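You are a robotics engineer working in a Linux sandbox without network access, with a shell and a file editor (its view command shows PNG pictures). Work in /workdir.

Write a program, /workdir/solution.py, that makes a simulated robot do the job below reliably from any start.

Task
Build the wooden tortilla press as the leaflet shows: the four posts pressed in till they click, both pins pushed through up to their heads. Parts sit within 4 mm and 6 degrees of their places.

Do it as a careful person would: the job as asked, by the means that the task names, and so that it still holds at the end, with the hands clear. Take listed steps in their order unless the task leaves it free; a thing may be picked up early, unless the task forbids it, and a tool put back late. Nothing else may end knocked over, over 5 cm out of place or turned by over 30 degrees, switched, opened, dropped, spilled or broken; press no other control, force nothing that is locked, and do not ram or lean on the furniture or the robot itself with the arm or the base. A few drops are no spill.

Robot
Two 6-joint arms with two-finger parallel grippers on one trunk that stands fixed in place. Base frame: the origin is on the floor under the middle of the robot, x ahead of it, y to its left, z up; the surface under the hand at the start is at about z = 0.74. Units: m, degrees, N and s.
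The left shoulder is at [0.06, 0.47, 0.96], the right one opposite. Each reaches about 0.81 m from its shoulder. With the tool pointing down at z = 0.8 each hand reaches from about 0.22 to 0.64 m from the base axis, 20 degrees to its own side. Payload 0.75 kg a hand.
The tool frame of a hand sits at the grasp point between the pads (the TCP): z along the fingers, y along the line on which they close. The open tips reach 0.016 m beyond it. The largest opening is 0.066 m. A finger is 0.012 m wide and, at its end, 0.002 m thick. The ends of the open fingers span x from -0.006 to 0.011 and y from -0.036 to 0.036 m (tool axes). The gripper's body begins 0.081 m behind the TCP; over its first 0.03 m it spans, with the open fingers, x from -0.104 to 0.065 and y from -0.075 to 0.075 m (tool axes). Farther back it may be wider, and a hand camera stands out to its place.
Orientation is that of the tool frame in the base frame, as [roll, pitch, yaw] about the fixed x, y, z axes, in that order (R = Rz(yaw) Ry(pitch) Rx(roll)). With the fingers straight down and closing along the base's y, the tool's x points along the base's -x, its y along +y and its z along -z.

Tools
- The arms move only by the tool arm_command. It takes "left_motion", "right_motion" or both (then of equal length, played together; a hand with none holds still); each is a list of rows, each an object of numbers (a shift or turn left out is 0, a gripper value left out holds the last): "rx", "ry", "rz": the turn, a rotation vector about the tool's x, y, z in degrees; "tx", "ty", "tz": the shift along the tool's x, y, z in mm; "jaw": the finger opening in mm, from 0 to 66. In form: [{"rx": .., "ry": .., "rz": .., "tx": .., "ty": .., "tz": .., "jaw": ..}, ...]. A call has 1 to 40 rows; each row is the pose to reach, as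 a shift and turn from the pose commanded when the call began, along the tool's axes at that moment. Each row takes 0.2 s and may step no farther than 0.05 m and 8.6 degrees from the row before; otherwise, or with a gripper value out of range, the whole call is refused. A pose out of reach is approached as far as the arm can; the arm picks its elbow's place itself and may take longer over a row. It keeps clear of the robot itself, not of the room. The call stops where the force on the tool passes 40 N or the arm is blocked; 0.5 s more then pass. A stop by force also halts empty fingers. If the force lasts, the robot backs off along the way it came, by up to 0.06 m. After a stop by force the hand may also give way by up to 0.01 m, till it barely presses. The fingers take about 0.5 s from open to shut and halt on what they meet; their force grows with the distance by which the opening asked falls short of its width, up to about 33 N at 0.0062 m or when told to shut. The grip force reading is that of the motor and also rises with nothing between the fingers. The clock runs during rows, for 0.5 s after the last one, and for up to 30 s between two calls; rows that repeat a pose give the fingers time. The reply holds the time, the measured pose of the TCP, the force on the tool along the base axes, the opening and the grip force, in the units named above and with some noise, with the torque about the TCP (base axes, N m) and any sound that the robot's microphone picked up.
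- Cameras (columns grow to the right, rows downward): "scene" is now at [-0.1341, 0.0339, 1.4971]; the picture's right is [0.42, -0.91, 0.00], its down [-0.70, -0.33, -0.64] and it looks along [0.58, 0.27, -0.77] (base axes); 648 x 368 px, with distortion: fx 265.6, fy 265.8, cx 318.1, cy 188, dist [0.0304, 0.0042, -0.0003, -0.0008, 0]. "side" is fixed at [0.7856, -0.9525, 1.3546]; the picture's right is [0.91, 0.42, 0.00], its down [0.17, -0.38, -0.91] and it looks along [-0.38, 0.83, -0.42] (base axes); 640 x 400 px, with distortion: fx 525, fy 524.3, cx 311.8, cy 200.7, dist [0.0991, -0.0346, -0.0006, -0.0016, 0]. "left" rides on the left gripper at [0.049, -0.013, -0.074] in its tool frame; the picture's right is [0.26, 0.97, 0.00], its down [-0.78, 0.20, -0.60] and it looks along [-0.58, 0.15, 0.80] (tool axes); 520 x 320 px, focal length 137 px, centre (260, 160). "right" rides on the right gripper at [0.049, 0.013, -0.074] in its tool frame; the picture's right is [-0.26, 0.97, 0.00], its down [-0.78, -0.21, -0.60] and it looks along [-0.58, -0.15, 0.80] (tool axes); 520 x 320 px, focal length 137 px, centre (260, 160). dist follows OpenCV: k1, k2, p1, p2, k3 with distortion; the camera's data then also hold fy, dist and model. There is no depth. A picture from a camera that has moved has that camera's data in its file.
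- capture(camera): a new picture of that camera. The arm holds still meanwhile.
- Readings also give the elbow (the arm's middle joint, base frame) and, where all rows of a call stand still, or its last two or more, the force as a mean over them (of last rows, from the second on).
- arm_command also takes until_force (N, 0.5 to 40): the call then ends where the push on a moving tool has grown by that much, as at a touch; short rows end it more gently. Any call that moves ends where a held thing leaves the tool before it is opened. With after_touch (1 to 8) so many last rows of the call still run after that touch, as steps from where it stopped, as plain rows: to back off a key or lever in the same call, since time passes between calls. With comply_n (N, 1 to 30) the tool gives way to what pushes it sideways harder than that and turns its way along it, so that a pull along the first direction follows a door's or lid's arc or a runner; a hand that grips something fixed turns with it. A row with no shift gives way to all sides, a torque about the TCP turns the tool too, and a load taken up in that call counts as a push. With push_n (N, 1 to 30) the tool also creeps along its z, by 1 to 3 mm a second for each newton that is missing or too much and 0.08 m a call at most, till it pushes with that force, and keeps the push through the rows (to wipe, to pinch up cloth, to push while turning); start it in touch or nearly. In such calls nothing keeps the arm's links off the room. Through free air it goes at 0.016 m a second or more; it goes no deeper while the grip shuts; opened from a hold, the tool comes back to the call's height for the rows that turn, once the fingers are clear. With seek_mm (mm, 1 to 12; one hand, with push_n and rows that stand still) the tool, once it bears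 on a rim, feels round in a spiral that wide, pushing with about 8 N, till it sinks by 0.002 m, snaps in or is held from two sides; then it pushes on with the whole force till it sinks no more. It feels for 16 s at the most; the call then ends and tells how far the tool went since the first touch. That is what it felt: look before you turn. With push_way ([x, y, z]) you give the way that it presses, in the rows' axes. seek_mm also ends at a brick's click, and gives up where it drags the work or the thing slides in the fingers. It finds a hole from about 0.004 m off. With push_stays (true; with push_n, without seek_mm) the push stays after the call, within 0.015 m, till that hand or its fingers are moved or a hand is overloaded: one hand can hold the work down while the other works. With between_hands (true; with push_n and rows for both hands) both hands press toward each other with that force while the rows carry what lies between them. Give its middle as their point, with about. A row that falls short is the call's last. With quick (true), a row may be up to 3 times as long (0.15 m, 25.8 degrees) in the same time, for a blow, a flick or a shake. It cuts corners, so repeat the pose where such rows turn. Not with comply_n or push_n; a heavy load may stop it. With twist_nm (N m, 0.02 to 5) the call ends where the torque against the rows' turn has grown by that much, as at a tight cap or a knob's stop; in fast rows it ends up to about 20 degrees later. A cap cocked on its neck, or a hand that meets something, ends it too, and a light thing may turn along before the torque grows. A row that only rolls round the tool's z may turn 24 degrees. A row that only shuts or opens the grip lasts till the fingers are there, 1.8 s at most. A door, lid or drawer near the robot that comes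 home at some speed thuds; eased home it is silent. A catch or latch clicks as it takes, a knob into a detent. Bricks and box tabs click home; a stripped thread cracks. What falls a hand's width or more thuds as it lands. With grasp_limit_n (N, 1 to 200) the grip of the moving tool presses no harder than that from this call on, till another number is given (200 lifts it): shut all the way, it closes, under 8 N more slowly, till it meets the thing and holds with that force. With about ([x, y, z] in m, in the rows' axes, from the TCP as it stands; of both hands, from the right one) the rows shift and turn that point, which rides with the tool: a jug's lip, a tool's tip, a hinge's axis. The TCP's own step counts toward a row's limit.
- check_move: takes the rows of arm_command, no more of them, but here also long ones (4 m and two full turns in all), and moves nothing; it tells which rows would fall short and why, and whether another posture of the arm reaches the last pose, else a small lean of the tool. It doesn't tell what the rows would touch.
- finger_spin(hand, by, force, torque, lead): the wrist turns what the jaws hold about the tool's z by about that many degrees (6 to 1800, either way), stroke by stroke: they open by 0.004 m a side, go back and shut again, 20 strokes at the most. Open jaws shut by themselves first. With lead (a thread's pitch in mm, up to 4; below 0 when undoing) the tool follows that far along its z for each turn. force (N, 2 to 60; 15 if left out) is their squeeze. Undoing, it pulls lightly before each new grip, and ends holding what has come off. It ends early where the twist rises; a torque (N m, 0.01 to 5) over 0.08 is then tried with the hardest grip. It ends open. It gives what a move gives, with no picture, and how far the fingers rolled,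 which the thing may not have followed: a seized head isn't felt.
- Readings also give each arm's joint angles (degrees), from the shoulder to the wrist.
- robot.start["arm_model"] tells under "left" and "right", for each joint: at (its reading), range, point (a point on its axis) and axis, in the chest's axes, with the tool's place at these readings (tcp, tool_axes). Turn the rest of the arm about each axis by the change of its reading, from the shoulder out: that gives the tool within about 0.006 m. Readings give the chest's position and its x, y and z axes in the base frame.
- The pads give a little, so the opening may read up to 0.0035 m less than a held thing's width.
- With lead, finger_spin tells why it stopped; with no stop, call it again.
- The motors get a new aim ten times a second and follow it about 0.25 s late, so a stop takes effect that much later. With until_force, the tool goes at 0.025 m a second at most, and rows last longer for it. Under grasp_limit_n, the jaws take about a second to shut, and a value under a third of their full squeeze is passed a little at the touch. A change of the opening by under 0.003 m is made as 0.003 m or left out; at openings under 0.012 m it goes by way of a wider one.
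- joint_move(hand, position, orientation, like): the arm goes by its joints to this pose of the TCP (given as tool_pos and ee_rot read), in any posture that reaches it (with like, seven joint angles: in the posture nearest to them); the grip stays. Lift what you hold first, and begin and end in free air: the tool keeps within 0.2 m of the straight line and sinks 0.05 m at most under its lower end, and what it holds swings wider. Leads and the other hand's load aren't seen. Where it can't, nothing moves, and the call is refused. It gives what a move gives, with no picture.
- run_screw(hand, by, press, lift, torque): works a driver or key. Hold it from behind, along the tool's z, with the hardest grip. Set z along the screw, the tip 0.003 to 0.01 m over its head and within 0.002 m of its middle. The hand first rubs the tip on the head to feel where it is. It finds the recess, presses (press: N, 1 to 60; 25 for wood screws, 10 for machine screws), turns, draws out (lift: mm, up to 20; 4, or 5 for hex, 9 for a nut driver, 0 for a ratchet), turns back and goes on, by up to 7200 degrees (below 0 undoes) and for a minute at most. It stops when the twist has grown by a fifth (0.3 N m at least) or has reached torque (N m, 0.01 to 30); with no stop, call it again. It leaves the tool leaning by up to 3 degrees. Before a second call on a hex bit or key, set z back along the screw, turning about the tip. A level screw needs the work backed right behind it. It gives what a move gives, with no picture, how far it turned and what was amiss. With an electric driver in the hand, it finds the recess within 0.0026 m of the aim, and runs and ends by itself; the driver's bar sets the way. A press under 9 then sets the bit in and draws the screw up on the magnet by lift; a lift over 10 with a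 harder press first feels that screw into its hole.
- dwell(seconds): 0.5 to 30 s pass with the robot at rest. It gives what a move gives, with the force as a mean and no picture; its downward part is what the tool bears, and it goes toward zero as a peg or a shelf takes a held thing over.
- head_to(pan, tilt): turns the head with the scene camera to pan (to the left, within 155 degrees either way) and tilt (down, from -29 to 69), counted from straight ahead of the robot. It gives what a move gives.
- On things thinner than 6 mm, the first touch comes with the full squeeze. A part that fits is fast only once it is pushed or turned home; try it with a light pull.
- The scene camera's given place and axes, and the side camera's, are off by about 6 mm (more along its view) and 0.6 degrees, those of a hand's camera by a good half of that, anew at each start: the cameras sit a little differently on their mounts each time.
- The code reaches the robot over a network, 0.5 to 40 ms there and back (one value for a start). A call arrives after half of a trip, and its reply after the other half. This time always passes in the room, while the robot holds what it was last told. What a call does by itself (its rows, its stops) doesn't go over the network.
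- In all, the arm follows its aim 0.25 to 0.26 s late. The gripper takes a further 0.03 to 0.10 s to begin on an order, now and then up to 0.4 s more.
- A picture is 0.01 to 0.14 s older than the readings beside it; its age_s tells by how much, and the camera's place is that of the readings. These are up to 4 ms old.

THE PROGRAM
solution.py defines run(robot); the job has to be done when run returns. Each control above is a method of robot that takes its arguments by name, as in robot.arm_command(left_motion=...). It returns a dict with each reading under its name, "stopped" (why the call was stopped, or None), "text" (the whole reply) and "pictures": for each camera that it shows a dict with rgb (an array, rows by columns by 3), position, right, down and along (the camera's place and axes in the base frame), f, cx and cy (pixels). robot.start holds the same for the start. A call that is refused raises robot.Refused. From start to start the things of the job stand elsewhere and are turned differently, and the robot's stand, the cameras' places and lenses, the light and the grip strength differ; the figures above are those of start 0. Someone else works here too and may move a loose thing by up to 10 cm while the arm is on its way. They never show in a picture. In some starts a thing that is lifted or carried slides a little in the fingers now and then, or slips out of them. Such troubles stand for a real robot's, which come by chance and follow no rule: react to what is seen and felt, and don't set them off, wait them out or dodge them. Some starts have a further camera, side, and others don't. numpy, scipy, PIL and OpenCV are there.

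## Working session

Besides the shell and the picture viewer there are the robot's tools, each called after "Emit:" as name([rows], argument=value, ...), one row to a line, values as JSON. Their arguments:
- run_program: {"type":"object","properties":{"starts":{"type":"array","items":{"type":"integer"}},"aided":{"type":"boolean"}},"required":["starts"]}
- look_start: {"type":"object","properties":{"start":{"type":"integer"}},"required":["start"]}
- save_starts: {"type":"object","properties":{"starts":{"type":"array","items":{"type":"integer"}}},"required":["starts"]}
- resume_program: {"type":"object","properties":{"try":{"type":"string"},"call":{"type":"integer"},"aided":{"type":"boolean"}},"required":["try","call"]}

Start 0 reads:
time: 0.0
left_tool_pos: [0.3181, 0.1554, 1.0507]
left_ee_rot: [179.0, -0.8, 179.8]
left_wrist_force: [-0.2, -0.1, 0.3]
left_ft_torque: [-0.02, 0.01, -0.02]
left_gripper_width: 0.0661
left_grip_force: 0.2
left_joint angles: [50.7, 10.2, 0.0, 78.8, 0.0, 92.4, 50.4]
left_elbow: [0.1309, 0.384, 1.2449]
right_tool_pos: [0.3409, -0.0873, 1.0033]
right_ee_rot: [-178.9, -0.9, -179.6]
right_wrist_force: [0.1, 0.3, -0.2]
right_ft_torque: [-0.01, -0.02, 0.0]
right_gripper_width: 0.0661
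right_grip_force: 0.0
right_joint angles: [53.7, 24.7, 0.0, 66.2, 0.1, 90.5, 53.2]
right_elbow: [0.166, -0.3249, 1.208]
chest position: [0.0001, -0.0, 0.96]
chest axes: [[1.0, -0.0002, 0.0], [0.0002, 1.0, 0.0], [0.0, 0.0, 1.0]]
head pan, tilt: [25.0, 50.4]
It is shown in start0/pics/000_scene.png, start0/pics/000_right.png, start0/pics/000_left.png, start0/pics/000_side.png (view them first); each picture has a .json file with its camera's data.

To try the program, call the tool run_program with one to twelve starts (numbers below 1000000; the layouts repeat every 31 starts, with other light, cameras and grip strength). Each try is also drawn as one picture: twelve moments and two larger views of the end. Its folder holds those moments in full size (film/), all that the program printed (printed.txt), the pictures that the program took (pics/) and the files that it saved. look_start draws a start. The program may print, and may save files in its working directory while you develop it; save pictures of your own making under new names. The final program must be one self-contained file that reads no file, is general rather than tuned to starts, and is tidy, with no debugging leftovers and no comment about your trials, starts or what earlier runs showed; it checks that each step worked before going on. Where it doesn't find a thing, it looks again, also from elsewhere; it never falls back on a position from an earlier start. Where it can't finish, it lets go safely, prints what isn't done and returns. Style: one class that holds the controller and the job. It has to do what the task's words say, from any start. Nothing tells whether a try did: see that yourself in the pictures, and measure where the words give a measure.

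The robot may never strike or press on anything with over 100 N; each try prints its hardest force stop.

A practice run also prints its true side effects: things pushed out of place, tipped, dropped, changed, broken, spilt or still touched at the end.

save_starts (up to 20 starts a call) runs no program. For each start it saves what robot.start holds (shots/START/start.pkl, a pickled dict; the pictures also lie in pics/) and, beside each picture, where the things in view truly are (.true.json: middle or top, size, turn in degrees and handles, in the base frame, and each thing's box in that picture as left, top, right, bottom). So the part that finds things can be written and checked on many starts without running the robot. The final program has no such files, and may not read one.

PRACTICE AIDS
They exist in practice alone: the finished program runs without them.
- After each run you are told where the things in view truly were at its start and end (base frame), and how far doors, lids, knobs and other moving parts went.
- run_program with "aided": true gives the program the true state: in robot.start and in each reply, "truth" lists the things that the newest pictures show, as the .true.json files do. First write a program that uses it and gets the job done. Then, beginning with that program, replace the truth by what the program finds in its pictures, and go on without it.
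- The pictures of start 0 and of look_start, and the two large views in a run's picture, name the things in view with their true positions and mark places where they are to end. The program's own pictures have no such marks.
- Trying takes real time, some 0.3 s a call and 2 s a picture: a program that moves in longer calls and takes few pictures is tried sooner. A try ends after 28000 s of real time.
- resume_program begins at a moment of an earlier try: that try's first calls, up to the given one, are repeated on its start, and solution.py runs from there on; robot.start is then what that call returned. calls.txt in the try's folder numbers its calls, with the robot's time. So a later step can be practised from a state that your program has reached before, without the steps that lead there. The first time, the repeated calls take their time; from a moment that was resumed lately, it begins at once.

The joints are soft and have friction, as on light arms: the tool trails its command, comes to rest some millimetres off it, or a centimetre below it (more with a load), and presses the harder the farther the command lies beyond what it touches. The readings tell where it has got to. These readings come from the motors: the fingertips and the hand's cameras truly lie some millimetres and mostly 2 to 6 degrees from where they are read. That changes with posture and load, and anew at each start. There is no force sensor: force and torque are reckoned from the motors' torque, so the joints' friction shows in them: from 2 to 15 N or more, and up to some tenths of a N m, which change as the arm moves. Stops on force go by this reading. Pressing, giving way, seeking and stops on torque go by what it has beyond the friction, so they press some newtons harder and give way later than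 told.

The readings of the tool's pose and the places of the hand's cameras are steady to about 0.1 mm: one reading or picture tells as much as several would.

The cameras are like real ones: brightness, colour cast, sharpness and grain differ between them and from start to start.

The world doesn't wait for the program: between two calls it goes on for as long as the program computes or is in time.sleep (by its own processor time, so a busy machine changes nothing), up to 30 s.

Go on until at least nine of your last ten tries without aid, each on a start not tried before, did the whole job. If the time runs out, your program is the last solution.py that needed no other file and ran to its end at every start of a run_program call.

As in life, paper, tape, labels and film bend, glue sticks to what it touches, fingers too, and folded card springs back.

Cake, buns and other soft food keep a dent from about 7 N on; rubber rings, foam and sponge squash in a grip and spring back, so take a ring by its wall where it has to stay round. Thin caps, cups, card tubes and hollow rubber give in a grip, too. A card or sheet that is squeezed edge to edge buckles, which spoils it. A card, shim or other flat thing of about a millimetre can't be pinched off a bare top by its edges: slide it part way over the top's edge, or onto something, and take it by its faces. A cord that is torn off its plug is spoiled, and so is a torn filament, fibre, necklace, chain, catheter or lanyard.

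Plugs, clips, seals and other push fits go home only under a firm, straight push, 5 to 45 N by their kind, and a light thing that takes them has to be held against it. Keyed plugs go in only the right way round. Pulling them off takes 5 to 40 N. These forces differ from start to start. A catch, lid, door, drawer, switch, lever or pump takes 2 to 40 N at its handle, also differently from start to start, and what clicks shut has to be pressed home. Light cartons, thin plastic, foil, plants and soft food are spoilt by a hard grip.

```bash
cd /workdir; ls -laR . | head -60; nproc; free -g; python3 -c "import sys, numpy, scipy, cv2, PIL; print(sys.version, numpy.__version__, scipy.__version__, cv2.__version__, PIL.__version__)"
```

```text
.:
total 16
drwxr-xr-x  4 agent agent 4096 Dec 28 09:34 .
drwxr-xr-x 22 root  root  4096 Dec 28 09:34 ..
drwxr-xr-x  2 agent agent 4096 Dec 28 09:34 pics
drwxr-xr-x  3 agent agent 4096 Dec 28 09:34 start0

./pics:
total 8
drwxr-xr-x 2 agent agent 4096 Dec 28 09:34 .
drwxr-xr-x 4 agent agent 4096 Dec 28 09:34 ..

./start0:
total 12
drwxr-xr-x 3 agent agent 4096 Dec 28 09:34 .
drwxr-xr-x 4 agent agent 4096 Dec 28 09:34 ..
drwxr-xr-x 2 agent agent 4096 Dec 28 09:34 pics

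./start0/pics:
total 1200
drwxr-xr-x 2 agent agent   4096 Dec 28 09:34 .
drwxr-xr-x 3 agent agent   4096 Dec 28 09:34 ..
-rw-r--r-- 1 agent agent    197 Jan  1  1970 000_left.json
-rw-r--r-- 1 agent agent 243720 Jan  1  1970 000_left.png
-rw-r--r-- 1 agent agent    200 Jan  1  1970 000_right.json
-rw-r--r-- 1 agent agent 218939 Jan  1  1970 000_right.png
-rw-r--r-- 1 agent agent    277 Jan  1  1970 000_scene.json
-rw-r--r-- 1 agent agent 354685 Jan  1  1970 000_scene.png
-rw-r--r-- 1 agent agent    276 Jan  1  1970 000_side.json
-rw-r--r-- 1 agent agent 380408 Jan  1  1970 000_side.png
2
               total        used        free      shared  buff/cache   available
Mem:               3           0           3           0           0           3
Swap:              0           0           0
3.13.15 (main, Aug  5 2026, 12:25:43) [GCC 15.3.0] 2.3.5 1.16.1 4.12.0 12.3.0
```

View /workdir/start0/pics/000_scene.png

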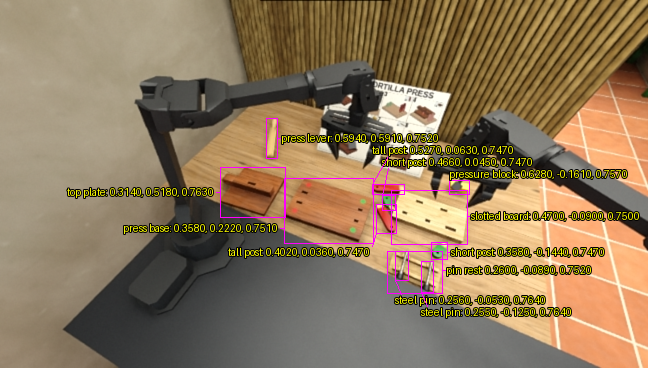

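View /workdir/start0/pics/000_right.png

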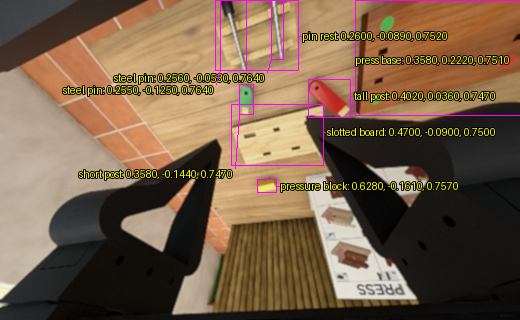

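View /workdir/start0/pics/000_left.png

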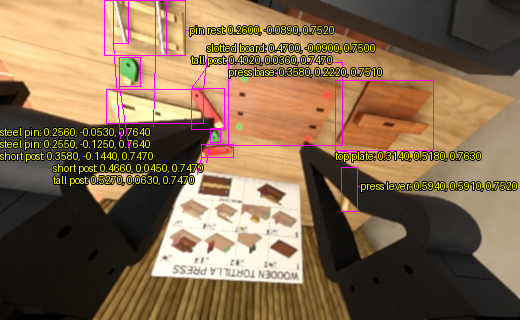

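View /workdir/start0/pics/000_side.png

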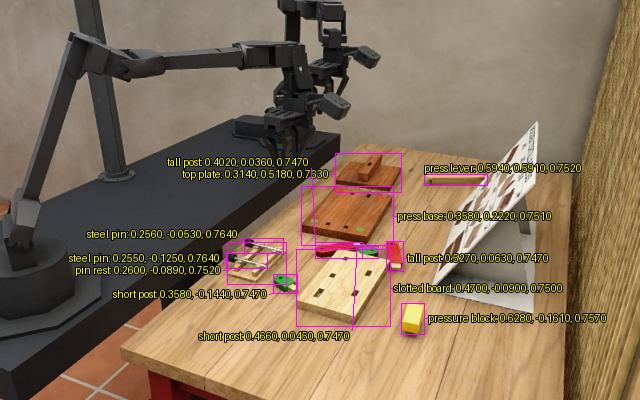

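Emit:
save_starts(starts=[0,1,2,3,4,5,6,7,8,9,10,11,12,13,14,15])

```text
shots/0: start.pkl, pics/000_scene.true.json, pics/000_right.true.json, pics/000_left.true.json, pics/000_side.true.json
shots/1: start.pkl, pics/000_scene.true.json, pics/000_right.true.json, pics/000_left.true.json, pics/000_side.true.json
shots/2: start.pkl, pics/000_scene.true.json, pics/000_right.true.json, pics/000_left.true.json, pics/000_side.true.json
shots/3: start.pkl, pics/000_scene.true.json, pics/000_right.true.json, pics/000_left.true.json, pics/000_side.true.json
shots/4: start.pkl, pics/000_scene.true.json, pics/000_right.true.json, pics/000_left.true.json, pics/000_side.true.json
shots/5: start.pkl, pics/000_scene.true.json, pics/000_right.true.json, pics/000_left.true.json, pics/000_side.true.json
shots/6: start.pkl, pics/000_scene.true.json, pics/000_right.true.json, pics/000_left.true.json, pics/000_side.true.json
shots/7: start.pkl, pics/000_scene.true.json, pics/000_right.true.json, pics/000_left.true.json, pics/000_side.true.json
shots/8: start.pkl, pics/000_scene.true.json, pics/000_right.true.json, pics/000_left.true.json, pics/000_side.true.json
shots/9: start.pkl, pics/000_scene.true.json, pics/000_right.true.json, pics/000_left.true.json, pics/000_side.true.json
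shots/10: start.pkl, pics/000_scene.true.json, pics/000_right.true.json, pics/000_left.true.json, pics/000_side.true.json
shots/11: start.pkl, pics/000_scene.true.json, pics/000_right.true.json, pics/000_left.true.json, pics/000_side.true.json
shots/12: start.pkl, pics/000_scene.true.json, pics/000_right.true.json, pics/000_left.true.json, pics/000_side.true.json
shots/13: start.pkl, pics/000_scene.true.json, pics/000_right.true.json, pics/000_left.true.json, pics/000_side.true.json
shots/14: start.pkl, pics/000_scene.true.json, pics/000_right.true.json, pics/000_left.true.json, pics/000_side.true.json
shots/15: start.pkl, pics/000_scene.true.json, pics/000_right.true.json, pics/000_left.true.json, pics/000_side.true.json
```

```bash
cd /workdir; cat start0/pics/*.json; ls -R shots | head -40
```

```text
{"position": [0.2696, 0.141, 1.1256], "right": [-0.2517, 0.9676, 0.0217], "down": [0.7853, 0.1911, 0.5889], "along": [0.5656, 0.1653, -0.8079], "f": 136.8, "cx": 260.0, "cy": 160.0, "age_s": 0.121}{"position": [0.293, -0.0737, 1.0781], "right": [0.2495, 0.9682, -0.0213], "down": [0.7864, -0.1897, 0.5879], "along": [0.5652, -0.1635, -0.8086], "f": 136.8, "cx": 260.0, "cy": 160.0, "age_s": 0.109}{"position": [-0.1341, 0.0339, 1.4971], "right": [0.4221, -0.9066, 0.0], "down": [-0.6982, -0.325, -0.6379], "along": [0.5783, 0.2692, -0.7701], "f": 265.6, "cx": 318.1, "cy": 188.0, "fy": 265.8, "dist": [0.0304, 0.0042, -0.0003, -0.0008, 0], "model": "radial", "age_s": 0.102}{"position": [0.7856, -0.9525, 1.3546], "right": [0.9079, 0.4192, 0.0], "down": [0.1747, -0.3783, -0.909], "along": [-0.3811, 0.8253, -0.4167], "f": 525.0, "cx": 311.8, "cy": 200.7, "fy": 524.3, "dist": [0.0991, -0.0346, -0.0006, -0.0016, 0], "model": "radial", "age_s": 0.12}shots:
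0
1
10
11
12
13
14
15
2
3
4
5
6
7
8
9

shots/0:
pics
start.pkl

shots/0/pics:
000_left.json
000_left.png
000_left.true.json
000_right.json
000_right.png
000_right.true.json
000_scene.json
000_scene.png
000_scene.true.json
000_side.json
000_side.png
000_side.true.json

shots/1:
pics
start.pkl
```

```bash
cd /workdir; cat shots/0/pics/000_scene.true.json; echo; python3 -c "
import pickle
d=pickle.load(open('shots/0/start.pkl','rb'))
for k,v in d.items():
    if k=='pictures':
        for c,p in v.items(): print(c,{a:(b.shape if a=='rgb' else b) for a,b in p.items()})
    else: print(k,':',v)
"
```

```text
{"time_s": 0.0, "things": [{"name": "press base", "centre": [0.358, 0.222, 0.751], "size": [0.26, 0.17, 0.022], "yaw": 93.0, "tilt": 0, "foot_top_z": [0.74, 0.762], "box": [284, 178, 373, 243]}, {"name": "top plate", "centre": [0.314, 0.518, 0.763], "size": [0.202, 0.17, 0.046], "yaw": -85.0, "tilt": 0, "foot_top_z": [0.74, 0.786], "box": [220, 167, 285, 217]}, {"name": "pressure block", "centre": [0.628, -0.161, 0.757], "size": [0.06, 0.03, 0.034], "yaw": 95.0, "tilt": 0, "foot_top_z": [0.74, 0.773], "box": [449, 180, 469, 194]}, {"name": "press lever", "centre": [0.594, 0.591, 0.752], "size": [0.246, 0.03, 0.024], "yaw": -154.0, "tilt": 0, "foot_top_z": [0.74, 0.764], "box": [266, 118, 277, 158]}, {"name": "steel pin", "centre": [0.256, -0.053, 0.764], "size": [0.019, 0.094, 0.019], "yaw": -90.0, "tilt": 14, "foot_top_z": [0.752, 0.775], "box": [395, 251, 408, 280]}, {"name": "steel pin", "centre": [0.255, -0.125, 0.764], "size": [0.019, 0.094, 0.019], "yaw": -90.0, "tilt": 14, "foot_top_z": [0.752, 0.775], "box": [421, 261, 433, 292]}, {"name": "short post", "centre": [0.466, 0.045, 0.747], "size": [0.03, 0.015, 0.062], "yaw": 132.0, "tilt": 90, "foot_top_z": [0.74,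 0.755], "box": [382, 195, 395, 210]}, {"name": "short post", "centre": [0.358, -0.144, 0.747], "size": [0.03, 0.015, 0.062], "yaw": -112.0, "tilt": 90, "foot_top_z": [0.74, 0.755], "box": [431, 242, 447, 259]}, {"name": "tall post", "centre": [0.527, 0.063, 0.747], "size": [0.03, 0.015, 0.111], "yaw": -158.0, "tilt": 90, "foot_top_z": [0.74, 0.755], "box": [372, 184, 404, 194]}, {"name": "tall post", "centre": [0.402, 0.036, 0.747], "size": [0.03, 0.015, 0.111], "yaw": -48.0, "tilt": 90, "foot_top_z": [0.74, 0.755], "box": [376, 204, 396, 233]}, {"name": "pin rest", "centre": [0.26, -0.089, 0.752], "size": [0.14, 0.07, 0.025], "yaw": -90.0, "tilt": 0, "foot_top_z": [0.74, 0.765], "box": [387, 251, 442, 293]}, {"name": "slotted board", "centre": [0.47, -0.09, 0.75], "size": [0.22, 0.12, 0.02], "yaw": -90.0, "tilt": 0, "foot_top_z": [0.74, 0.76], "box": [391, 190, 467, 244]}]}
stopped : None
text : time: 0.0
left_tool_pos: [0.3181, 0.1554, 1.0507]
left_ee_rot: [179.0, -0.8, 179.8]
left_wrist_force: [-0.2, -0.1, 0.3]
left_ft_torque: [-0.02, 0.01, -0.02]
left_gripper_width: 0.0661
left_grip_force: 0.2
left_joint angles: [50.7, 10.2, 0.0, 78.8, 0.0, 92.4, 50.4]
left_elbow: [0.1309, 0.384, 1.2449]
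right_tool_pos: [0.3409, -0.0873, 1.0033]
right_ee_rot: [-178.9, -0.9, -179.6]
right_wrist_force: [0.1, 0.3, -0.2]
right_ft_torque: [-0.01, -0.02, 0.0]
right_gripper_width: 0.0661
right_grip_force: 0.0
right_joint angles: [53.7, 24.7, 0.0, 66.2, 0.1, 90.5, 53.2]
right_elbow: [0.166, -0.3249, 1.208]
chest position: [0.0001, -0.0, 0.96]
chest axes: [[1.0, -0.0002, 0.0], [0.0002, 1.0, 0.0], [0.0, 0.0, 1.0]]
head pan, tilt: [25.0, 50.4]
time : 0.0
left_tool_pos : [0.3181, 0.1554, 1.0507]
left_ee_rot : [179.0, -0.8, 179.8]
left_wrist_force : [-0.2, -0.1, 0.3]
left_ft_torque : [-0.02, 0.01, -0.02]
left_gripper_width : 0.0661
left_grip_force : 0.2
left_joint angles : [50.7, 10.2, 0.0, 78.8, 0.0, 92.4, 50.4]
left_elbow : [0.1309, 0.384, 1.2449]
right_tool_pos : [0.3409, -0.0873, 1.0033]
right_ee_rot : [-178.9, -0.9, -179.6]
right_wrist_force : [0.1, 0.3, -0.2]
right_ft_torque : [-0.01, -0.02, 0.0]
right_gripper_width : 0.0661
right_grip_force : 0.0
right_joint angles : [53.7, 24.7, 0.0, 66.2, 0.1, 90.5, 53.2]
right_elbow : [0.166, -0.3249, 1.208]
chest position : [0.0001, -0.0, 0.96]
chest axes : [[1.0, -0.0002, 0.0], [0.0002, 1.0, 0.0], [0.0, 0.0, 1.0]]
head pan, tilt : [25.0, 50.4]
scene {'position': array([-0.1341,  0.0339,  1.4971]), 'right': array([ 0.4221, -0.9066,  0.    ]), 'down': array([-0.6982, -0.325 , -0.6379]), 'along': array([ 0.5783,  0.2692, -0.7701]), 'f': 265.6, 'cx': 318.1, 'cy': 188.0, 'fy': 265.8, 'dist': array([ 0.0304,  0.0042, -0.0003, -0.0008,  0.    ]), 'model': 'radial', 'age_s': 0.102, 'rgb': (368, 648, 3)}
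right {'position': array([ 0.293 , -0.0737,  1.0781]), 'right': array([ 0.2495,  0.9682, -0.0213]), 'down': array([ 0.7864, -0.1897,  0.5879]), 'along': array([ 0.5652, -0.1635, -0.8086]), 'f': 136.8, 'cx': 260.0, 'cy': 160.0, 'age_s': 0.109, 'rgb': (320, 520, 3)}
left {'position': array([0.2696, 0.141 , 1.1256]), 'right': array([-0.2517,  0.9676,  0.0217]), 'down': array([0.7853, 0.1911, 0.5889]), 'along': array([ 0.5656,  0.1653, -0.8079]), 'f': 136.8, 'cx': 260.0, 'cy': 160.0, 'age_s': 0.121, 'rgb': (320, 520, 3)}
side {'position': array([ 0.7856, -0.9525,  1.3546]), 'right': array([0.9079, 0.4192, 0.    ]), 'down': array([ 0.1747, -0.3783, -0.909 ]), 'along': array([-0.3811,  0.8253, -0.4167]), 'f': 525.0, 'cx': 311.8, 'cy': 200.7, 'fy': 524.3, 'dist': array([ 0.0991, -0.0346, -0.0006, -0.0016,  0.    ]), 'model': 'radial', 'age_s': 0.12, 'rgb': (400, 640, 3)}
arm_model : {'left': {'at': [50.66, 10.16, 0.0, 78.75, 0.0, 92.41, 50.38], 'range': [[-175.0, 175.0], [-104.0, 70.0], [0.0, 0.0], [2.0, 178.0], [-175.0, 175.0], [-105.0, 126.0], [-175.0, 175.0]], 'point': [[0.06, 0.47, -0.048], [0.06, 0.47, 0.0], [0.06, 0.47, 0.0], [0.1307, 0.3838, 0.2848], [0.2575, 0.2291, 0.2886], [0.3208, 0.1518, 0.2905], [0.3193, 0.1537, 0.1858]], 'axis': [[0.0, 0.0, -1.0], [0.7734, 0.6339, 0.0], [0.0, 0.0, 0.0], [0.7734, 0.6339, 0.0], [-0.6338, 0.7733, -0.019], [0.7734, 0.6339, 0.0], [0.0146, -0.0179, 0.9997]], 'slides': [False, False, False, False, False, False, False], 'tcp': [0.318, 0.1554, 0.0908], 'tool_axes': [[-0.9999, 0.004, 0.0139], [0.0042, 0.9998, 0.0178], [-0.0138, 0.0179, -0.9997]]}, 'right': {'at': [53.68, 24.68, 0.0, 66.23, 0.09, 90.47, 53.24], 'range': [[-175.0, 175.0], [-104.0, 70.0], [0.0, 0.0], [2.0, 178.0], [-175.0, 175.0], [-105.0, 126.0], [-175.0, 175.0]], 'point': [[0.06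, -0.47, -0.0481], [0.06, -0.47, 0.0], [0.06, -0.47, 0.0], [0.1662, -0.3255, 0.2477], [0.2847, -0.1643, 0.2445], [0.3439, -0.0838, 0.2429], [0.3423, -0.0857, 0.1382]], 'axis': [[0.0, 0.0, 1.0], [-0.8057, 0.5923, 0.0], [0.0, 0.0, 0.0], [-0.8057, 0.5923, 0.0], [0.5922, 0.8056, -0.0159], [-0.8057, 0.5923, 0.0016], [-0.0156, -0.0185, -0.9997]], 'slides': [False, False, False, False, False, False, False], 'tcp': [0.3409, -0.0875, 0.0433], 'tool_axes': [[-0.9999, -0.0067, 0.0149], [-0.007, 0.9998, -0.0184], [-0.0148, -0.0185, -0.9997]]}}
```

```bash
cd /workdir; mkdir -p tmp; python3 -c "
import cv2, numpy as np
ims=[cv2.imread(f'shots/{i}/pics/000_scene.png') for i in range(12)]
print([i.shape for i in ims])
ims=[cv2.resize(i,(648,368)) for i in ims]
cv2.imwrite('tmp/m.png',np.vstack([np.hstack(ims[i*3:i*3+3]) for i in range(4)]))
im=cv2.imread('shots/0/pics/000_left.png')[160:300,140:320]
cv2.imwrite('tmp/l.png',cv2.resize(cv2.rotate(im,cv2.ROTATE_180),None,fx=6,fy=6,interpolation=cv2.INTER_CUBIC))
"
```

```text
[(368, 648, 3), (368, 648, 3), (368, 648, 3), (368, 648, 3), (368, 648, 3), (368, 648, 3), (368, 648, 3), (368, 648, 3), (368, 648, 3), (368, 648, 3), (368, 648, 3), (368, 648, 3)]
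```

View /workdir/tmp/m.png

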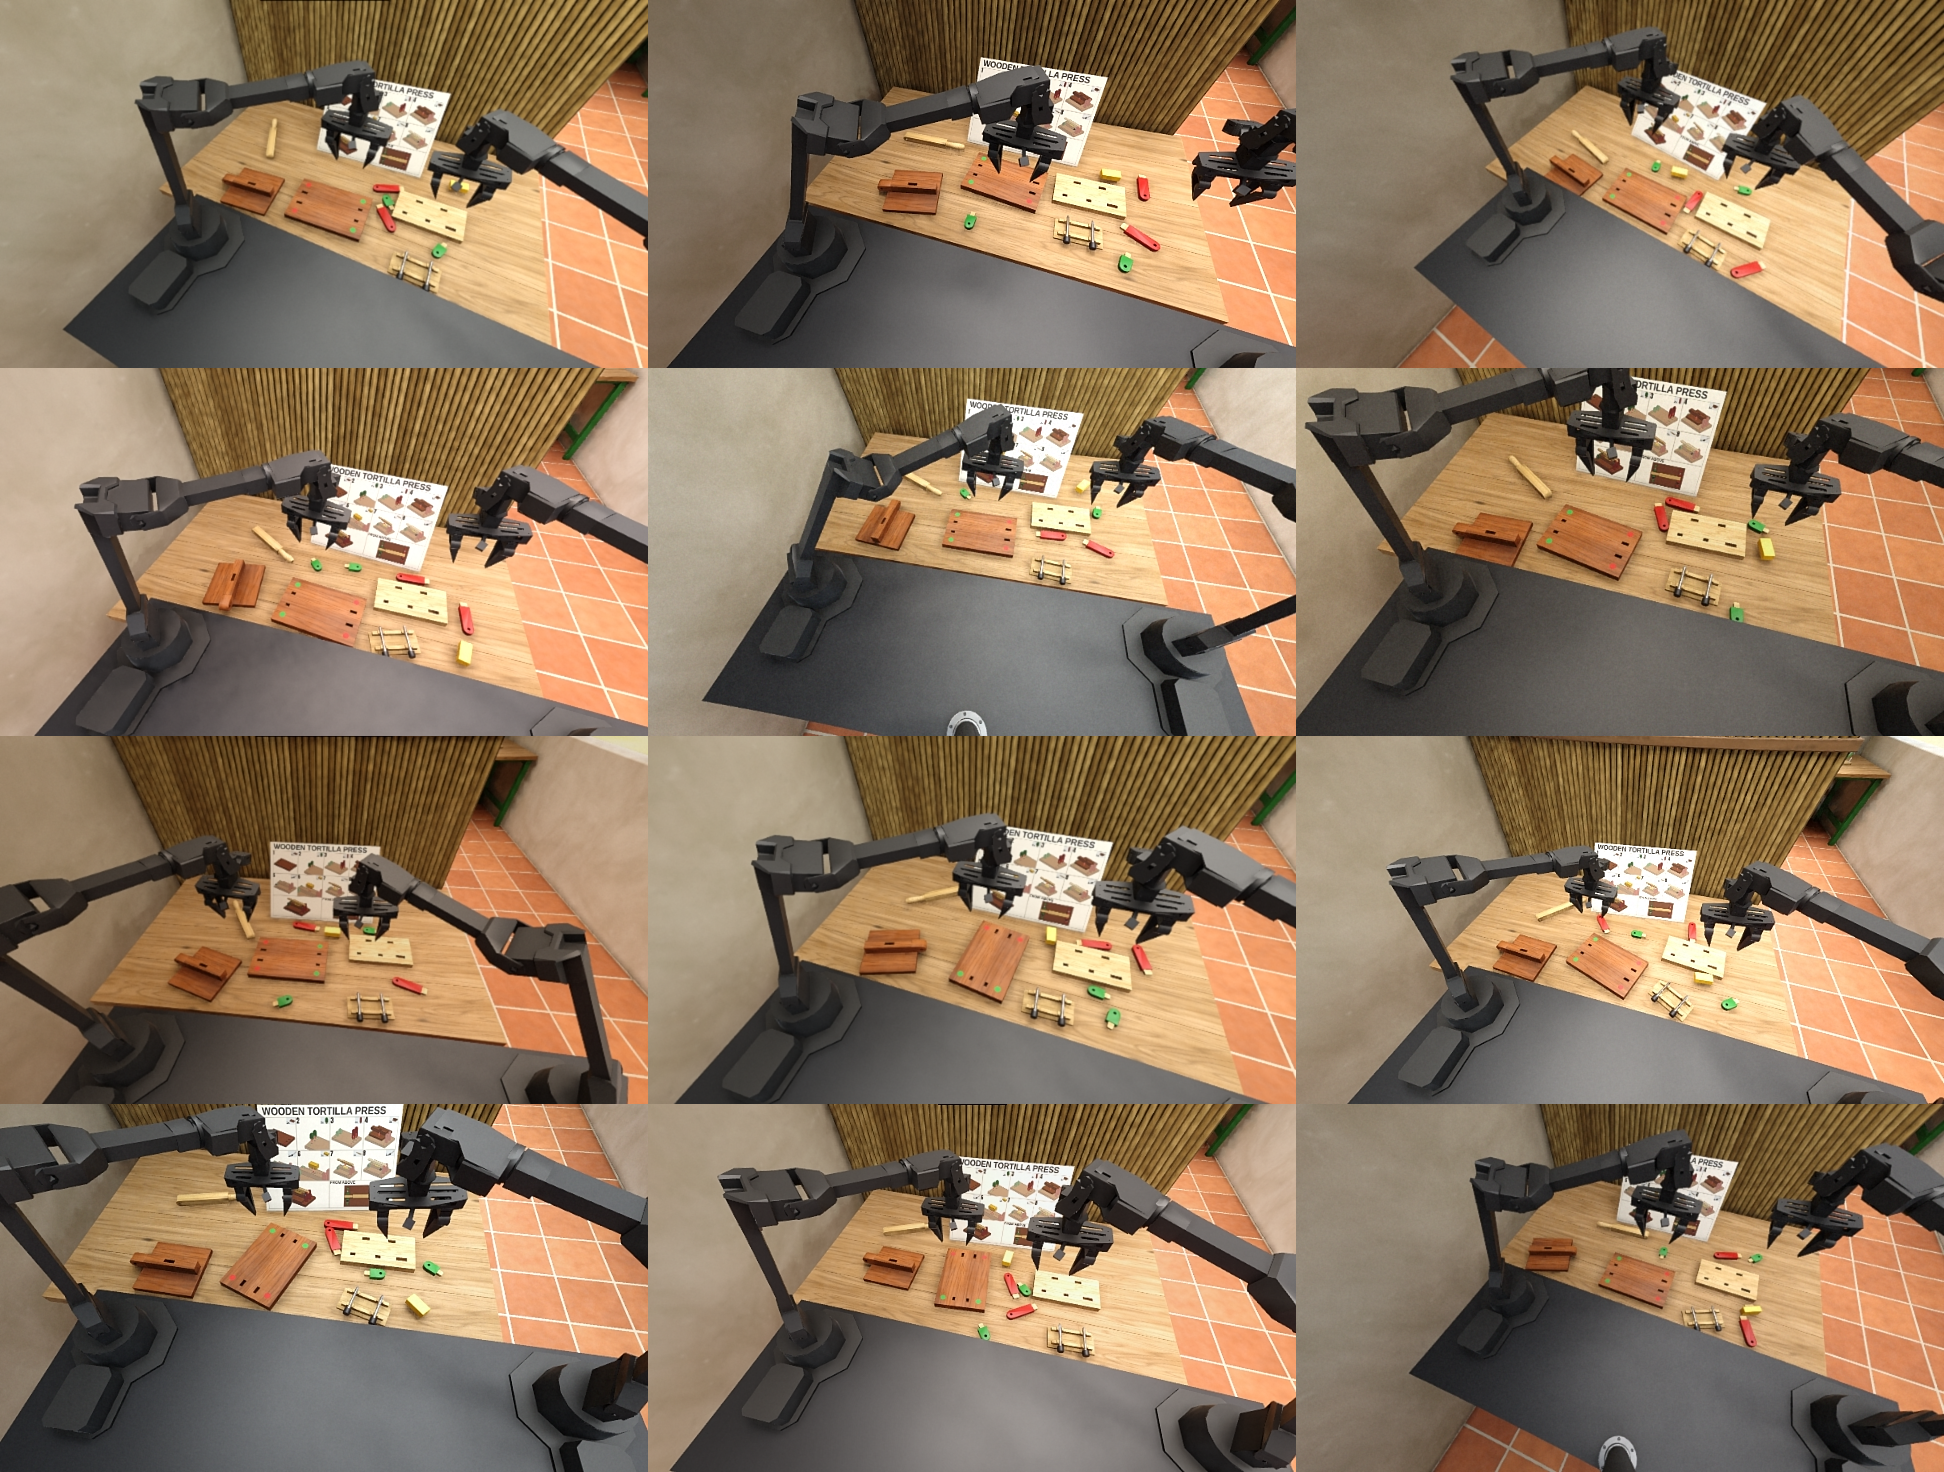

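View /workdir/tmp/l.png

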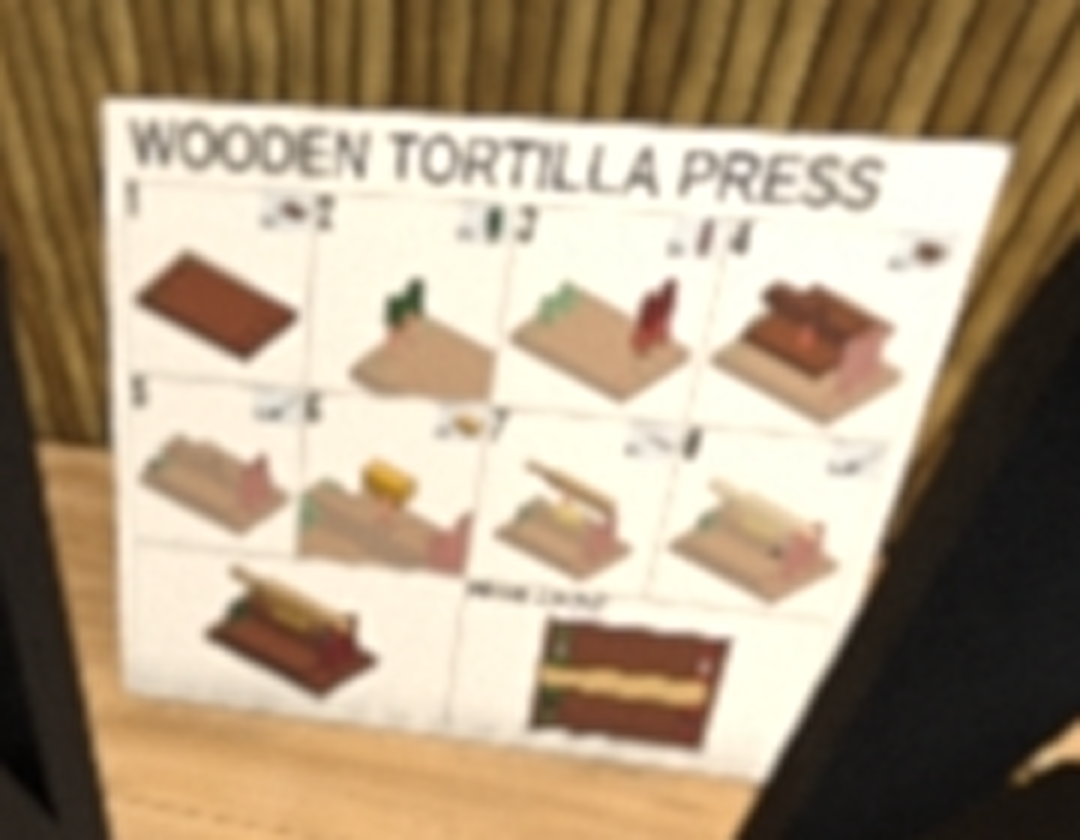

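Emit:
save_starts(starts=[16,17,18,19,20,21,22,23,24,25,26,27,28,29,30])

```text
shots/16: start.pkl, pics/000_scene.true.json, pics/000_right.true.json, pics/000_left.true.json, pics/000_side.true.json
shots/17: start.pkl, pics/000_scene.true.json, pics/000_right.true.json, pics/000_left.true.json, pics/000_side.true.json
shots/18: start.pkl, pics/000_scene.true.json, pics/000_right.true.json, pics/000_left.true.json, pics/000_side.true.json
shots/19: start.pkl, pics/000_scene.true.json, pics/000_right.true.json, pics/000_left.true.json, pics/000_side.true.json
shots/20: start.pkl, pics/000_scene.true.json, pics/000_right.true.json, pics/000_left.true.json, pics/000_side.true.json
shots/21: start.pkl, pics/000_scene.true.json, pics/000_right.true.json, pics/000_left.true.json, pics/000_side.true.json
shots/22: start.pkl, pics/000_scene.true.json, pics/000_right.true.json, pics/000_left.true.json, pics/000_side.true.json
shots/23: start.pkl, pics/000_scene.true.json, pics/000_right.true.json, pics/000_left.true.json, pics/000_side.true.json
shots/24: start.pkl, pics/000_scene.true.json, pics/000_right.true.json, pics/000_left.true.json, pics/000_side.true.json
shots/25: start.pkl, pics/000_scene.true.json, pics/000_right.true.json, pics/000_left.true.json, pics/000_side.true.json
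shots/26: start.pkl, pics/000_scene.true.json, pics/000_right.true.json, pics/000_left.true.json, pics/000_side.true.json
shots/27: start.pkl, pics/000_scene.true.json, pics/000_right.true.json, pics/000_left.true.json, pics/000_side.true.json
shots/28: start.pkl, pics/000_scene.true.json, pics/000_right.true.json, pics/000_left.true.json, pics/000_side.true.json
shots/29: start.pkl, pics/000_scene.true.json, pics/000_right.true.json, pics/000_left.true.json, pics/000_side.true.json
shots/30: start.pkl, pics/000_scene.true.json, pics/000_right.true.json, pics/000_left.true.json, pics/000_side.true.json
```

Emit:
look_start(start=5)

```text
time: 0.0
left_tool_pos: [0.3184, 0.1548, 1.0639]
left_ee_rot: [179.1, -0.7, 179.8]
left_wrist_force: [0.5, -0.5, 0.2]
left_ft_torque: [0.0, 0.02, 0.0]
left_gripper_width: 0.0661
left_grip_force: 0.1
left_joint angles: [50.6, 10.3, 0.0, 76.1, 0.0, 94.8, 50.4]
left_elbow: [0.131, 0.3831, 1.2451]
right_tool_pos: [0.3731, -0.1874, 0.9752]
right_ee_rot: [-179.2, -0.9, -179.8]
right_wrist_force: [0.1, -0.9, -0.4]
right_ft_torque: [0.03, 0.0, -0.02]
right_gripper_width: 0.0661
right_grip_force: 0.0
right_joint angles: [42.1, 14.4, 0.0, 87.4, 0.0, 79.5, 41.8]
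right_elbow: [0.1579, -0.3809, 1.236]
chest position: [-0.0001, 0.0, 0.96]
chest axes: [[1.0, -0.0002, 0.0], [0.0002, 1.0, 0.0], [0.0, 0.0, 1.0]]
head pan, tilt: [14.9, 57.1]
pictures: runs/003_start5/pics/000_scene.png, runs/003_start5/pics/000_right.png, runs/003_start5/pics/000_left.png, runs/003_start5/pics/000_side.png
```

View /workdir/runs/003_start5/pics/000_side.png

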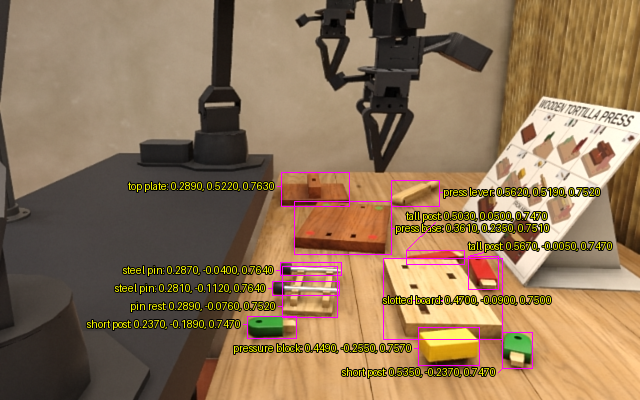

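```bash
cd /workdir; cat > tmp/lay.py <<'E'
import json, glob, numpy as np, cv2, pickle
rows=[]
tiles=[]
for s in range(31):
    th={}
    for f in glob.glob(f'shots/{s}/pics/*.true.json'):
        for t in json.load(open(f))['things']:
            th[(t['name'],tuple(t['centre']))]=t
    d=pickle.load(open(f'shots/{s}/start.pkl','rb'))
    print(s,len(th),list(d['pictures']),d['head pan, tilt'],d['chest position'],d['pictures']['scene']['f'],d['pictures']['scene']['position'], d['pictures']['left']['f'], d['pictures']['left']['rgb'].shape)
    im=np.full((330,480,3),255,np.uint8)
    def P(x,y): return (int((0.8-y)*400),int((0.85-x)*400))
    cv2.circle(im,P(.06,.47),5,(0,0,0),-1);cv2.circle(im,P(.06,-.47),5,(0,0,0),-1)
    for (n,c),t in th.items():
        sz=t['size']; a=np.radians(t['yaw'])
        if 'post' in n: L,W=sz[0],sz[2]
        else: L,W=sz[0],sz[1]
        col={'press base':(0,60,150),'top plate':(0,100,200),'short post':(0,160,0),'tall post':(0,0,255),'pressure block':(0,200,220)}.get(n,(100,100,100))
        u=np.array([np.cos(a),np.sin(a)]);v=np.array([-u[1],u[0]])
        pts=[P(*(np.array(c[:2])+i*L/2*u+j*W/2*v)) for i,j in [(1,1),(1,-1),(-1,-1),(-1,1)]]
        cv2.polylines(im,[np.array(pts)],True,col,1,cv2.LINE_AA)
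        cv2.line(im,P(*c[:2]),P(*(np.array(c[:2])+L/2*u)),col,1,cv2.LINE_AA)
        rows.append((n,s,*c,t['yaw'],t['tilt'],*t['foot_top_z'],*sz))
    cv2.putText(im,str(s),(5,20),0,0.7,(0,0,0),2)
    tiles.append(im)
tiles.append(tiles[0]*0)
cv2.imwrite('tmp/lay0.png',np.vstack([np.hstack(tiles[i*4:i*4+4]) for i in range(4)]))
cv2.imwrite('tmp/lay1.png',np.vstack([np.hstack(tiles[i*4:i*4+4]) for i in range(4,8)]))
for n in sorted(set(r[0] for r in rows)):
    a=np.array([r[2:] for r in rows if r[0]==n])
    print(n,len(a),a.min(0),a.max(0))
    if n in('press base','pin rest','slotted board','top plate','press lever'): print([ (r[1],r[5]) for r in rows if r[0]==n])
E
python3 tmp/lay.py
```

```text
0 12 ['scene', 'right', 'left', 'side'] [25.0, 50.4] [0.0001, -0.0, 0.96] 265.6 [-0.1341  0.0339  1.4971] 136.8 (320, 520, 3)
1 12 ['scene', 'right', 'left', 'side'] [17.4, 51.6] [-0.0001, -0.0001, 0.9597] 275.7 [-0.1315  0.0237  1.4955] 136.8 (320, 520, 3)
2 13 ['scene', 'right', 'left', 'side'] [31.9, 54.2] [-0.0, 0.0, 0.9599] 241.5 [-0.1421  0.0403  1.4919] 136.8 (320, 520, 3)
3 13 ['scene', 'right', 'left', 'side'] [14.5, 47.4] [0.0, -0.0, 0.96] 271.9 [-0.1263  0.021   1.5014] 136.8 (320, 520, 3)
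4 13 ['scene', 'right', 'left', 'side'] [9.5, 59.0] [-0.0, 0.0001, 0.96] 242.2 [-0.1341  0.0123  1.4804] 136.8 (320, 520, 3)
5 12 ['scene', 'right', 'left', 'side'] [14.9, 57.1] [-0.0001, 0.0, 0.96] 305.3 [-0.1364  0.0188  1.488 ] 136.8 (320, 520, 3)
6 12 ['scene', 'right', 'left', 'side'] [6.6, 44.8] [-0.0002, 0.0, 0.96] 268.1 [-0.122   0.0099  1.5053] 136.8 (320, 520, 3)
7 13 ['scene', 'right', 'left', 'side'] [17.0, 47.8] [0.0, 0.0, 0.9599] 284.5 [-0.1277  0.0243  1.5008] 136.8 (320, 520, 3)
8 13 ['scene', 'right', 'left', 'side'] [16.1, 46.1] [-0.0001, 0.0004, 0.9599] 239.5 [-0.1259  0.0234  1.5032] 136.8 (320, 520, 3)
9 13 ['scene', 'right', 'left', 'side'] [7.9, 58.7] [0.0001, -0.0001, 0.96] 306.5 [-0.1366  0.0098  1.486 ] 136.8 (320, 520, 3)
10 13 ['scene', 'right', 'left', 'side'] [14.1, 54.8] [0.0, 0.0, 0.96] 257.3 [-0.1336  0.0184  1.491 ] 136.8 (320, 520, 3)
11 12 ['scene', 'right', 'left', 'side'] [21.8, 59.4] [0.0001, -0.0001, 0.9601] 225.4 [-0.1418  0.0262  1.4852] 136.8 (320, 520, 3)
12 13 ['scene', 'right', 'left', 'side'] [0.7, 52.5] [-0.0001, 0.0, 0.96] 255.2 [-1.2880e-01  1.0000e-03  1.4941e+00] 136.8 (320, 520, 3)
13 13 ['scene', 'right', 'left', 'side'] [16.7, 53.9] [0.0, -0.0, 0.9599] 286.5 [-0.1336  0.022   1.4922] 136.8 (320, 520, 3)
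14 12 ['scene', 'right', 'left', 'side'] [-2.9, 58.3] [-0.0001, 0.0, 0.9602] 254.3 [-0.1354 -0.0036  1.4867] 136.8 (320, 520, 3)
15 13 ['scene', 'right', 'left', 'side'] [5.7, 45.7] [-0.0, 0.0001, 0.9599] 255.8 [-0.1226  0.0084  1.5038] 136.8 (320, 520, 3)
16 13 ['scene', 'right', 'left', 'side'] [15.3, 58.9] [-0.0001, 0.0001, 0.9601] 239.9 [-0.1385  0.0188  1.4859] 136.8 (320, 520, 3)
17 12 ['scene', 'right', 'left', 'side'] [13.8, 44.3] [-0.0001, 0.0001, 0.9599] 228.6 [-0.1234  0.0205  1.506 ] 136.8 (320, 520, 3)
18 12 ['scene', 'right', 'left', 'side'] [8.5, 47.8] [-0.0001, 0.0001, 0.96] 284.0 [-0.1249  0.0123  1.5008] 136.8 (320, 520, 3)
19 13 ['scene', 'right', 'left', 'side'] [42.1, 56.6] [0.0001, -0.0, 0.9601] 220.6 [-0.1524  0.0495  1.4887] 136.8 (320, 520, 3)
20 13 ['scene', 'right', 'left', 'side'] [25.7, 51.6] [0.0, 0.0, 0.9599] 300.6 [-0.1356  0.0344  1.4955] 136.8 (320, 520, 3)
21 12 ['scene', 'right', 'left', 'side'] [22.9, 48.1] [0.0, 0.0001, 0.96] 248.4 [-0.1309  0.0322  1.5004] 136.8 (320, 520, 3)
22 12 ['scene', 'right', 'left', 'side'] [24.2, 51.8] [0.0001, 0.0, 0.96] 303.0 [-0.1349  0.0324  1.4951] 136.8 (320, 520, 3)
23 12 ['scene', 'right', 'left', 'side'] [-0.3, 46.1] [0.0, -0.0, 0.9601] 266.3 [-1.2250e-01 -4.0000e-04  1.5033e+00] 136.8 (320, 520, 3)
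24 13 ['scene', 'right', 'left', 'side'] [23.1, 55.3] [0.0, -0.0002, 0.9598] 283.0 [-0.1379  0.0295  1.4904] 136.8 (320, 520, 3)
25 12 ['scene', 'right', 'left', 'side'] [1.8, 51.9] [0.0, 0.0001, 0.96] 298.0 [-0.1282  0.0025  1.4951] 136.8 (320, 520, 3)
26 12 ['scene', 'right', 'left', 'side'] [2.5, 51.8] [-0.0, -0.0001, 0.96] 234.6 [-0.1282  0.0035  1.4951] 136.8 (320, 520, 3)
27 13 ['scene', 'right', 'left', 'side'] [17.4, 59.3] [0.0002, 0.0, 0.9601] 307.4 [-0.1398  0.021   1.4853] 136.8 (320, 520, 3)
28 12 ['scene', 'right', 'left', 'side'] [-8.2, 50.2] [-0.0001, -0.0001, 0.9599] 226.5 [-0.1273 -0.0114  1.4974] 136.8 (320, 520, 3)
29 12 ['scene', 'right', 'left', 'side'] [23.3, 49.4] [0.0001, -0.0, 0.9602] 274.3 [-0.1323  0.0322  1.4985] 136.8 (320, 520, 3)
30 13 ['scene', 'right', 'left', 'side'] [10.2, 44.5] [0.0001, -0.0001, 0.9601] 272.6 [-0.1224  0.0153  1.5056] 136.8 (320, 520, 3)
leaflet 16 [ 6.730e-01 -2.500e-02  8.730e-01 -9.700e+01  0.000e+00  7.400e-01
  1.005e+00  4.200e-01  1.930e-01  2.650e-01] [  0.784   0.378   0.873 -79.      0.      0.74    1.005   0.42    0.193
   0.265]
pin rest 31 [ 2.60e-01 -2.09e-01  7.52e-01 -1.19e+02  0.00e+00  7.40e-01  7.65e-01
  1.40e-01  7.00e-02  2.50e-02] [ 3.79e-01  4.30e-02  7.52e-01 -6.20e+01  0.00e+00  7.40e-01  7.65e-01
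  1.40e-01  7.00e-02  2.50e-02]
[(0, -90.0), (1, -88.0), (2, -96.0), (3, -73.0), (4, -95.0), (5, -95.0), (6, -86.0), (7, -89.0), (8, -119.0), (9, -106.0), (10, -87.0), (11, -66.0), (12, -89.0), (13, -90.0), (14, -102.0), (15, -69.0), (16, -62.0), (17, -75.0), (18, -100.0), (19, -89.0), (20, -106.0), (21, -87.0), (22, -79.0), (23, -92.0), (24, -71.0), (25, -84.0), (26, -114.0), (27, -88.0), (28, -103.0), (29, -82.0), (30, -90.0)]
press base 31 [ 3.10e-01  5.50e-02  7.51e-01 -1.69e+02  0.00e+00  7.40e-01  7.62e-01
  2.60e-01  1.70e-01  2.20e-02] [5.34e-01 3.29e-01 7.51e-01 1.73e+02 0.00e+00 7.40e-01 7.62e-01 2.60e-01
 1.70e-01 2.20e-02]
[(0, 93.0), (1, -96.0), (2, -90.0), (3, -95.0), (4, -90.0), (5, -100.0), (6, 90.0), (7, -8.0), (8, -109.0), (9, 159.0), (10, 5.0), (11, -91.0), (12, -87.0), (13, 173.0), (14, -90.0), (15, -89.0), (16, -93.0), (17, 144.0), (18, 164.0), (19, 65.0), (20, 9.0), (21, -90.0), (22, 90.0), (23, -93.0), (24, 2.0), (25, 87.0), (26, -169.0), (27, -3.0), (28, 89.0), (29, -91.0), (30, -90.0)]
press lever 31 [ 3.74e-01  2.53e-01  7.52e-01 -1.54e+02  0.00e+00  7.40e-01  7.64e-01
  2.46e-01  3.00e-02  2.40e-02] [6.74e-01 6.66e-01 7.52e-01 1.73e+02 0.00e+00 7.40e-01 7.64e-01 2.46e-01
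 3.00e-02 2.40e-02]
[(0, -154.0), (1, 92.0), (2, -108.0), (3, 58.0), (4, 64.0), (5, -125.0), (6, -146.0), (7, -55.0), (8, 139.0), (9, 104.0), (10, 115.0), (11, -87.0), (12, -93.0), (13, -85.0), (14, -154.0), (15, 84.0), (16, 165.0), (17, -24.0), (18, 69.0), (19, -87.0), (20, 100.0), (21, 80.0), (22, -108.0), (23, 89.0), (24, 75.0), (25, 71.0), (26, -87.0), (27, -89.0), (28, -78.0), (29, 173.0), (30, -98.0)]
pressure block 31 [ 2.70e-01 -3.39e-01  7.55e-01 -1.75e+02  0.00e+00  7.36e-01  7.70e-01
  6.00e-02  3.00e-02  3.40e-02] [7.00e-01 2.10e-01 7.60e-01 1.74e+02 9.00e+01 7.40e-01 7.84e-01 6.00e-02
 3.00e-02 3.40e-02]
short post 62 [ 2.13e-01 -3.85e-01  7.47e-01 -1.79e+02  9.00e+01  7.40e-01  7.55e-01
  3.00e-02  1.50e-02  6.20e-02] [6.72e-01 3.56e-01 7.47e-01 1.78e+02 9.00e+01 7.40e-01 7.55e-01 3.00e-02
 1.50e-02 6.20e-02]
slotted board 31 [ 4.2e-01 -2.4e-01  7.5e-01 -9.7e+01  0.0e+00  7.4e-01  7.6e-01  2.2e-01
  1.2e-01  2.0e-02] [ 5.7e-01  1.0e-02  7.5e-01 -8.2e+01  0.0e+00  7.4e-01  7.6e-01  2.2e-01
  1.2e-01  2.0e-02]
[(0, -90.0), (1, -90.0), (2, -90.0), (3, -90.0), (4, -90.0), (5, -90.0), (6, -90.0), (7, -90.0), (8, -97.0), (9, -90.0), (10, -90.0), (11, -90.0), (12, -90.0), (13, -90.0), (14, -82.0), (15, -90.0), (16, -90.0), (17, -90.0), (18, -90.0), (19, -90.0), (20, -90.0), (21, -89.0), (22, -90.0), (23, -90.0), (24, -90.0), (25, -90.0), (26, -90.0), (27, -90.0), (28, -90.0), (29, -90.0), (30, -90.0)]
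steel pin 62 [ 2.42e-01 -2.45e-01  7.64e-01 -1.19e+02  1.40e+01  7.52e-01  7.75e-01
  1.90e-02  9.40e-02  1.90e-02] [ 3.78e-01  7.60e-02  7.64e-01 -6.20e+01  1.50e+01  7.52e-01  7.76e-01
  1.90e-02  9.40e-02  1.90e-02]
tall post 62 [ 2.50e-01 -3.92e-01  7.47e-01 -1.80e+02  9.00e+01  7.40e-01  7.55e-01
  3.00e-02  1.50e-02  1.11e-01] [6.83e-01 3.22e-01 7.55e-01 1.77e+02 9.00e+01 7.40e-01 7.70e-01 3.00e-02
 1.50e-02 1.11e-01]
top plate 31 [ 2.80e-01  3.67e-01  7.63e-01 -1.64e+02  0.00e+00  7.40e-01  7.86e-01
  2.02e-01  1.70e-01  4.60e-02] [4.27e-01 6.33e-01 7.63e-01 1.80e+02 0.00e+00 7.40e-01 7.86e-01 2.02e-01
 1.70e-01 4.60e-02]
[(0, -85.0), (1, -78.0), (2, -98.0), (3, 11.0), (4, 175.0), (5, -88.0), (6, -107.0), (7, 110.0), (8, -94.0), (9, -91.0), (10, -91.0), (11, 111.0), (12, -8.0), (13, 108.0), (14, -76.0), (15, -73.0), (16, -91.0), (17, -103.0), (18, -78.0), (19, -119.0), (20, -83.0), (21, 77.0), (22, -164.0), (23, -83.0), (24, 67.0), (25, 102.0), (26, 180.0), (27, 79.0), (28, 180.0), (29, -101.0), (30, -101.0)]
```

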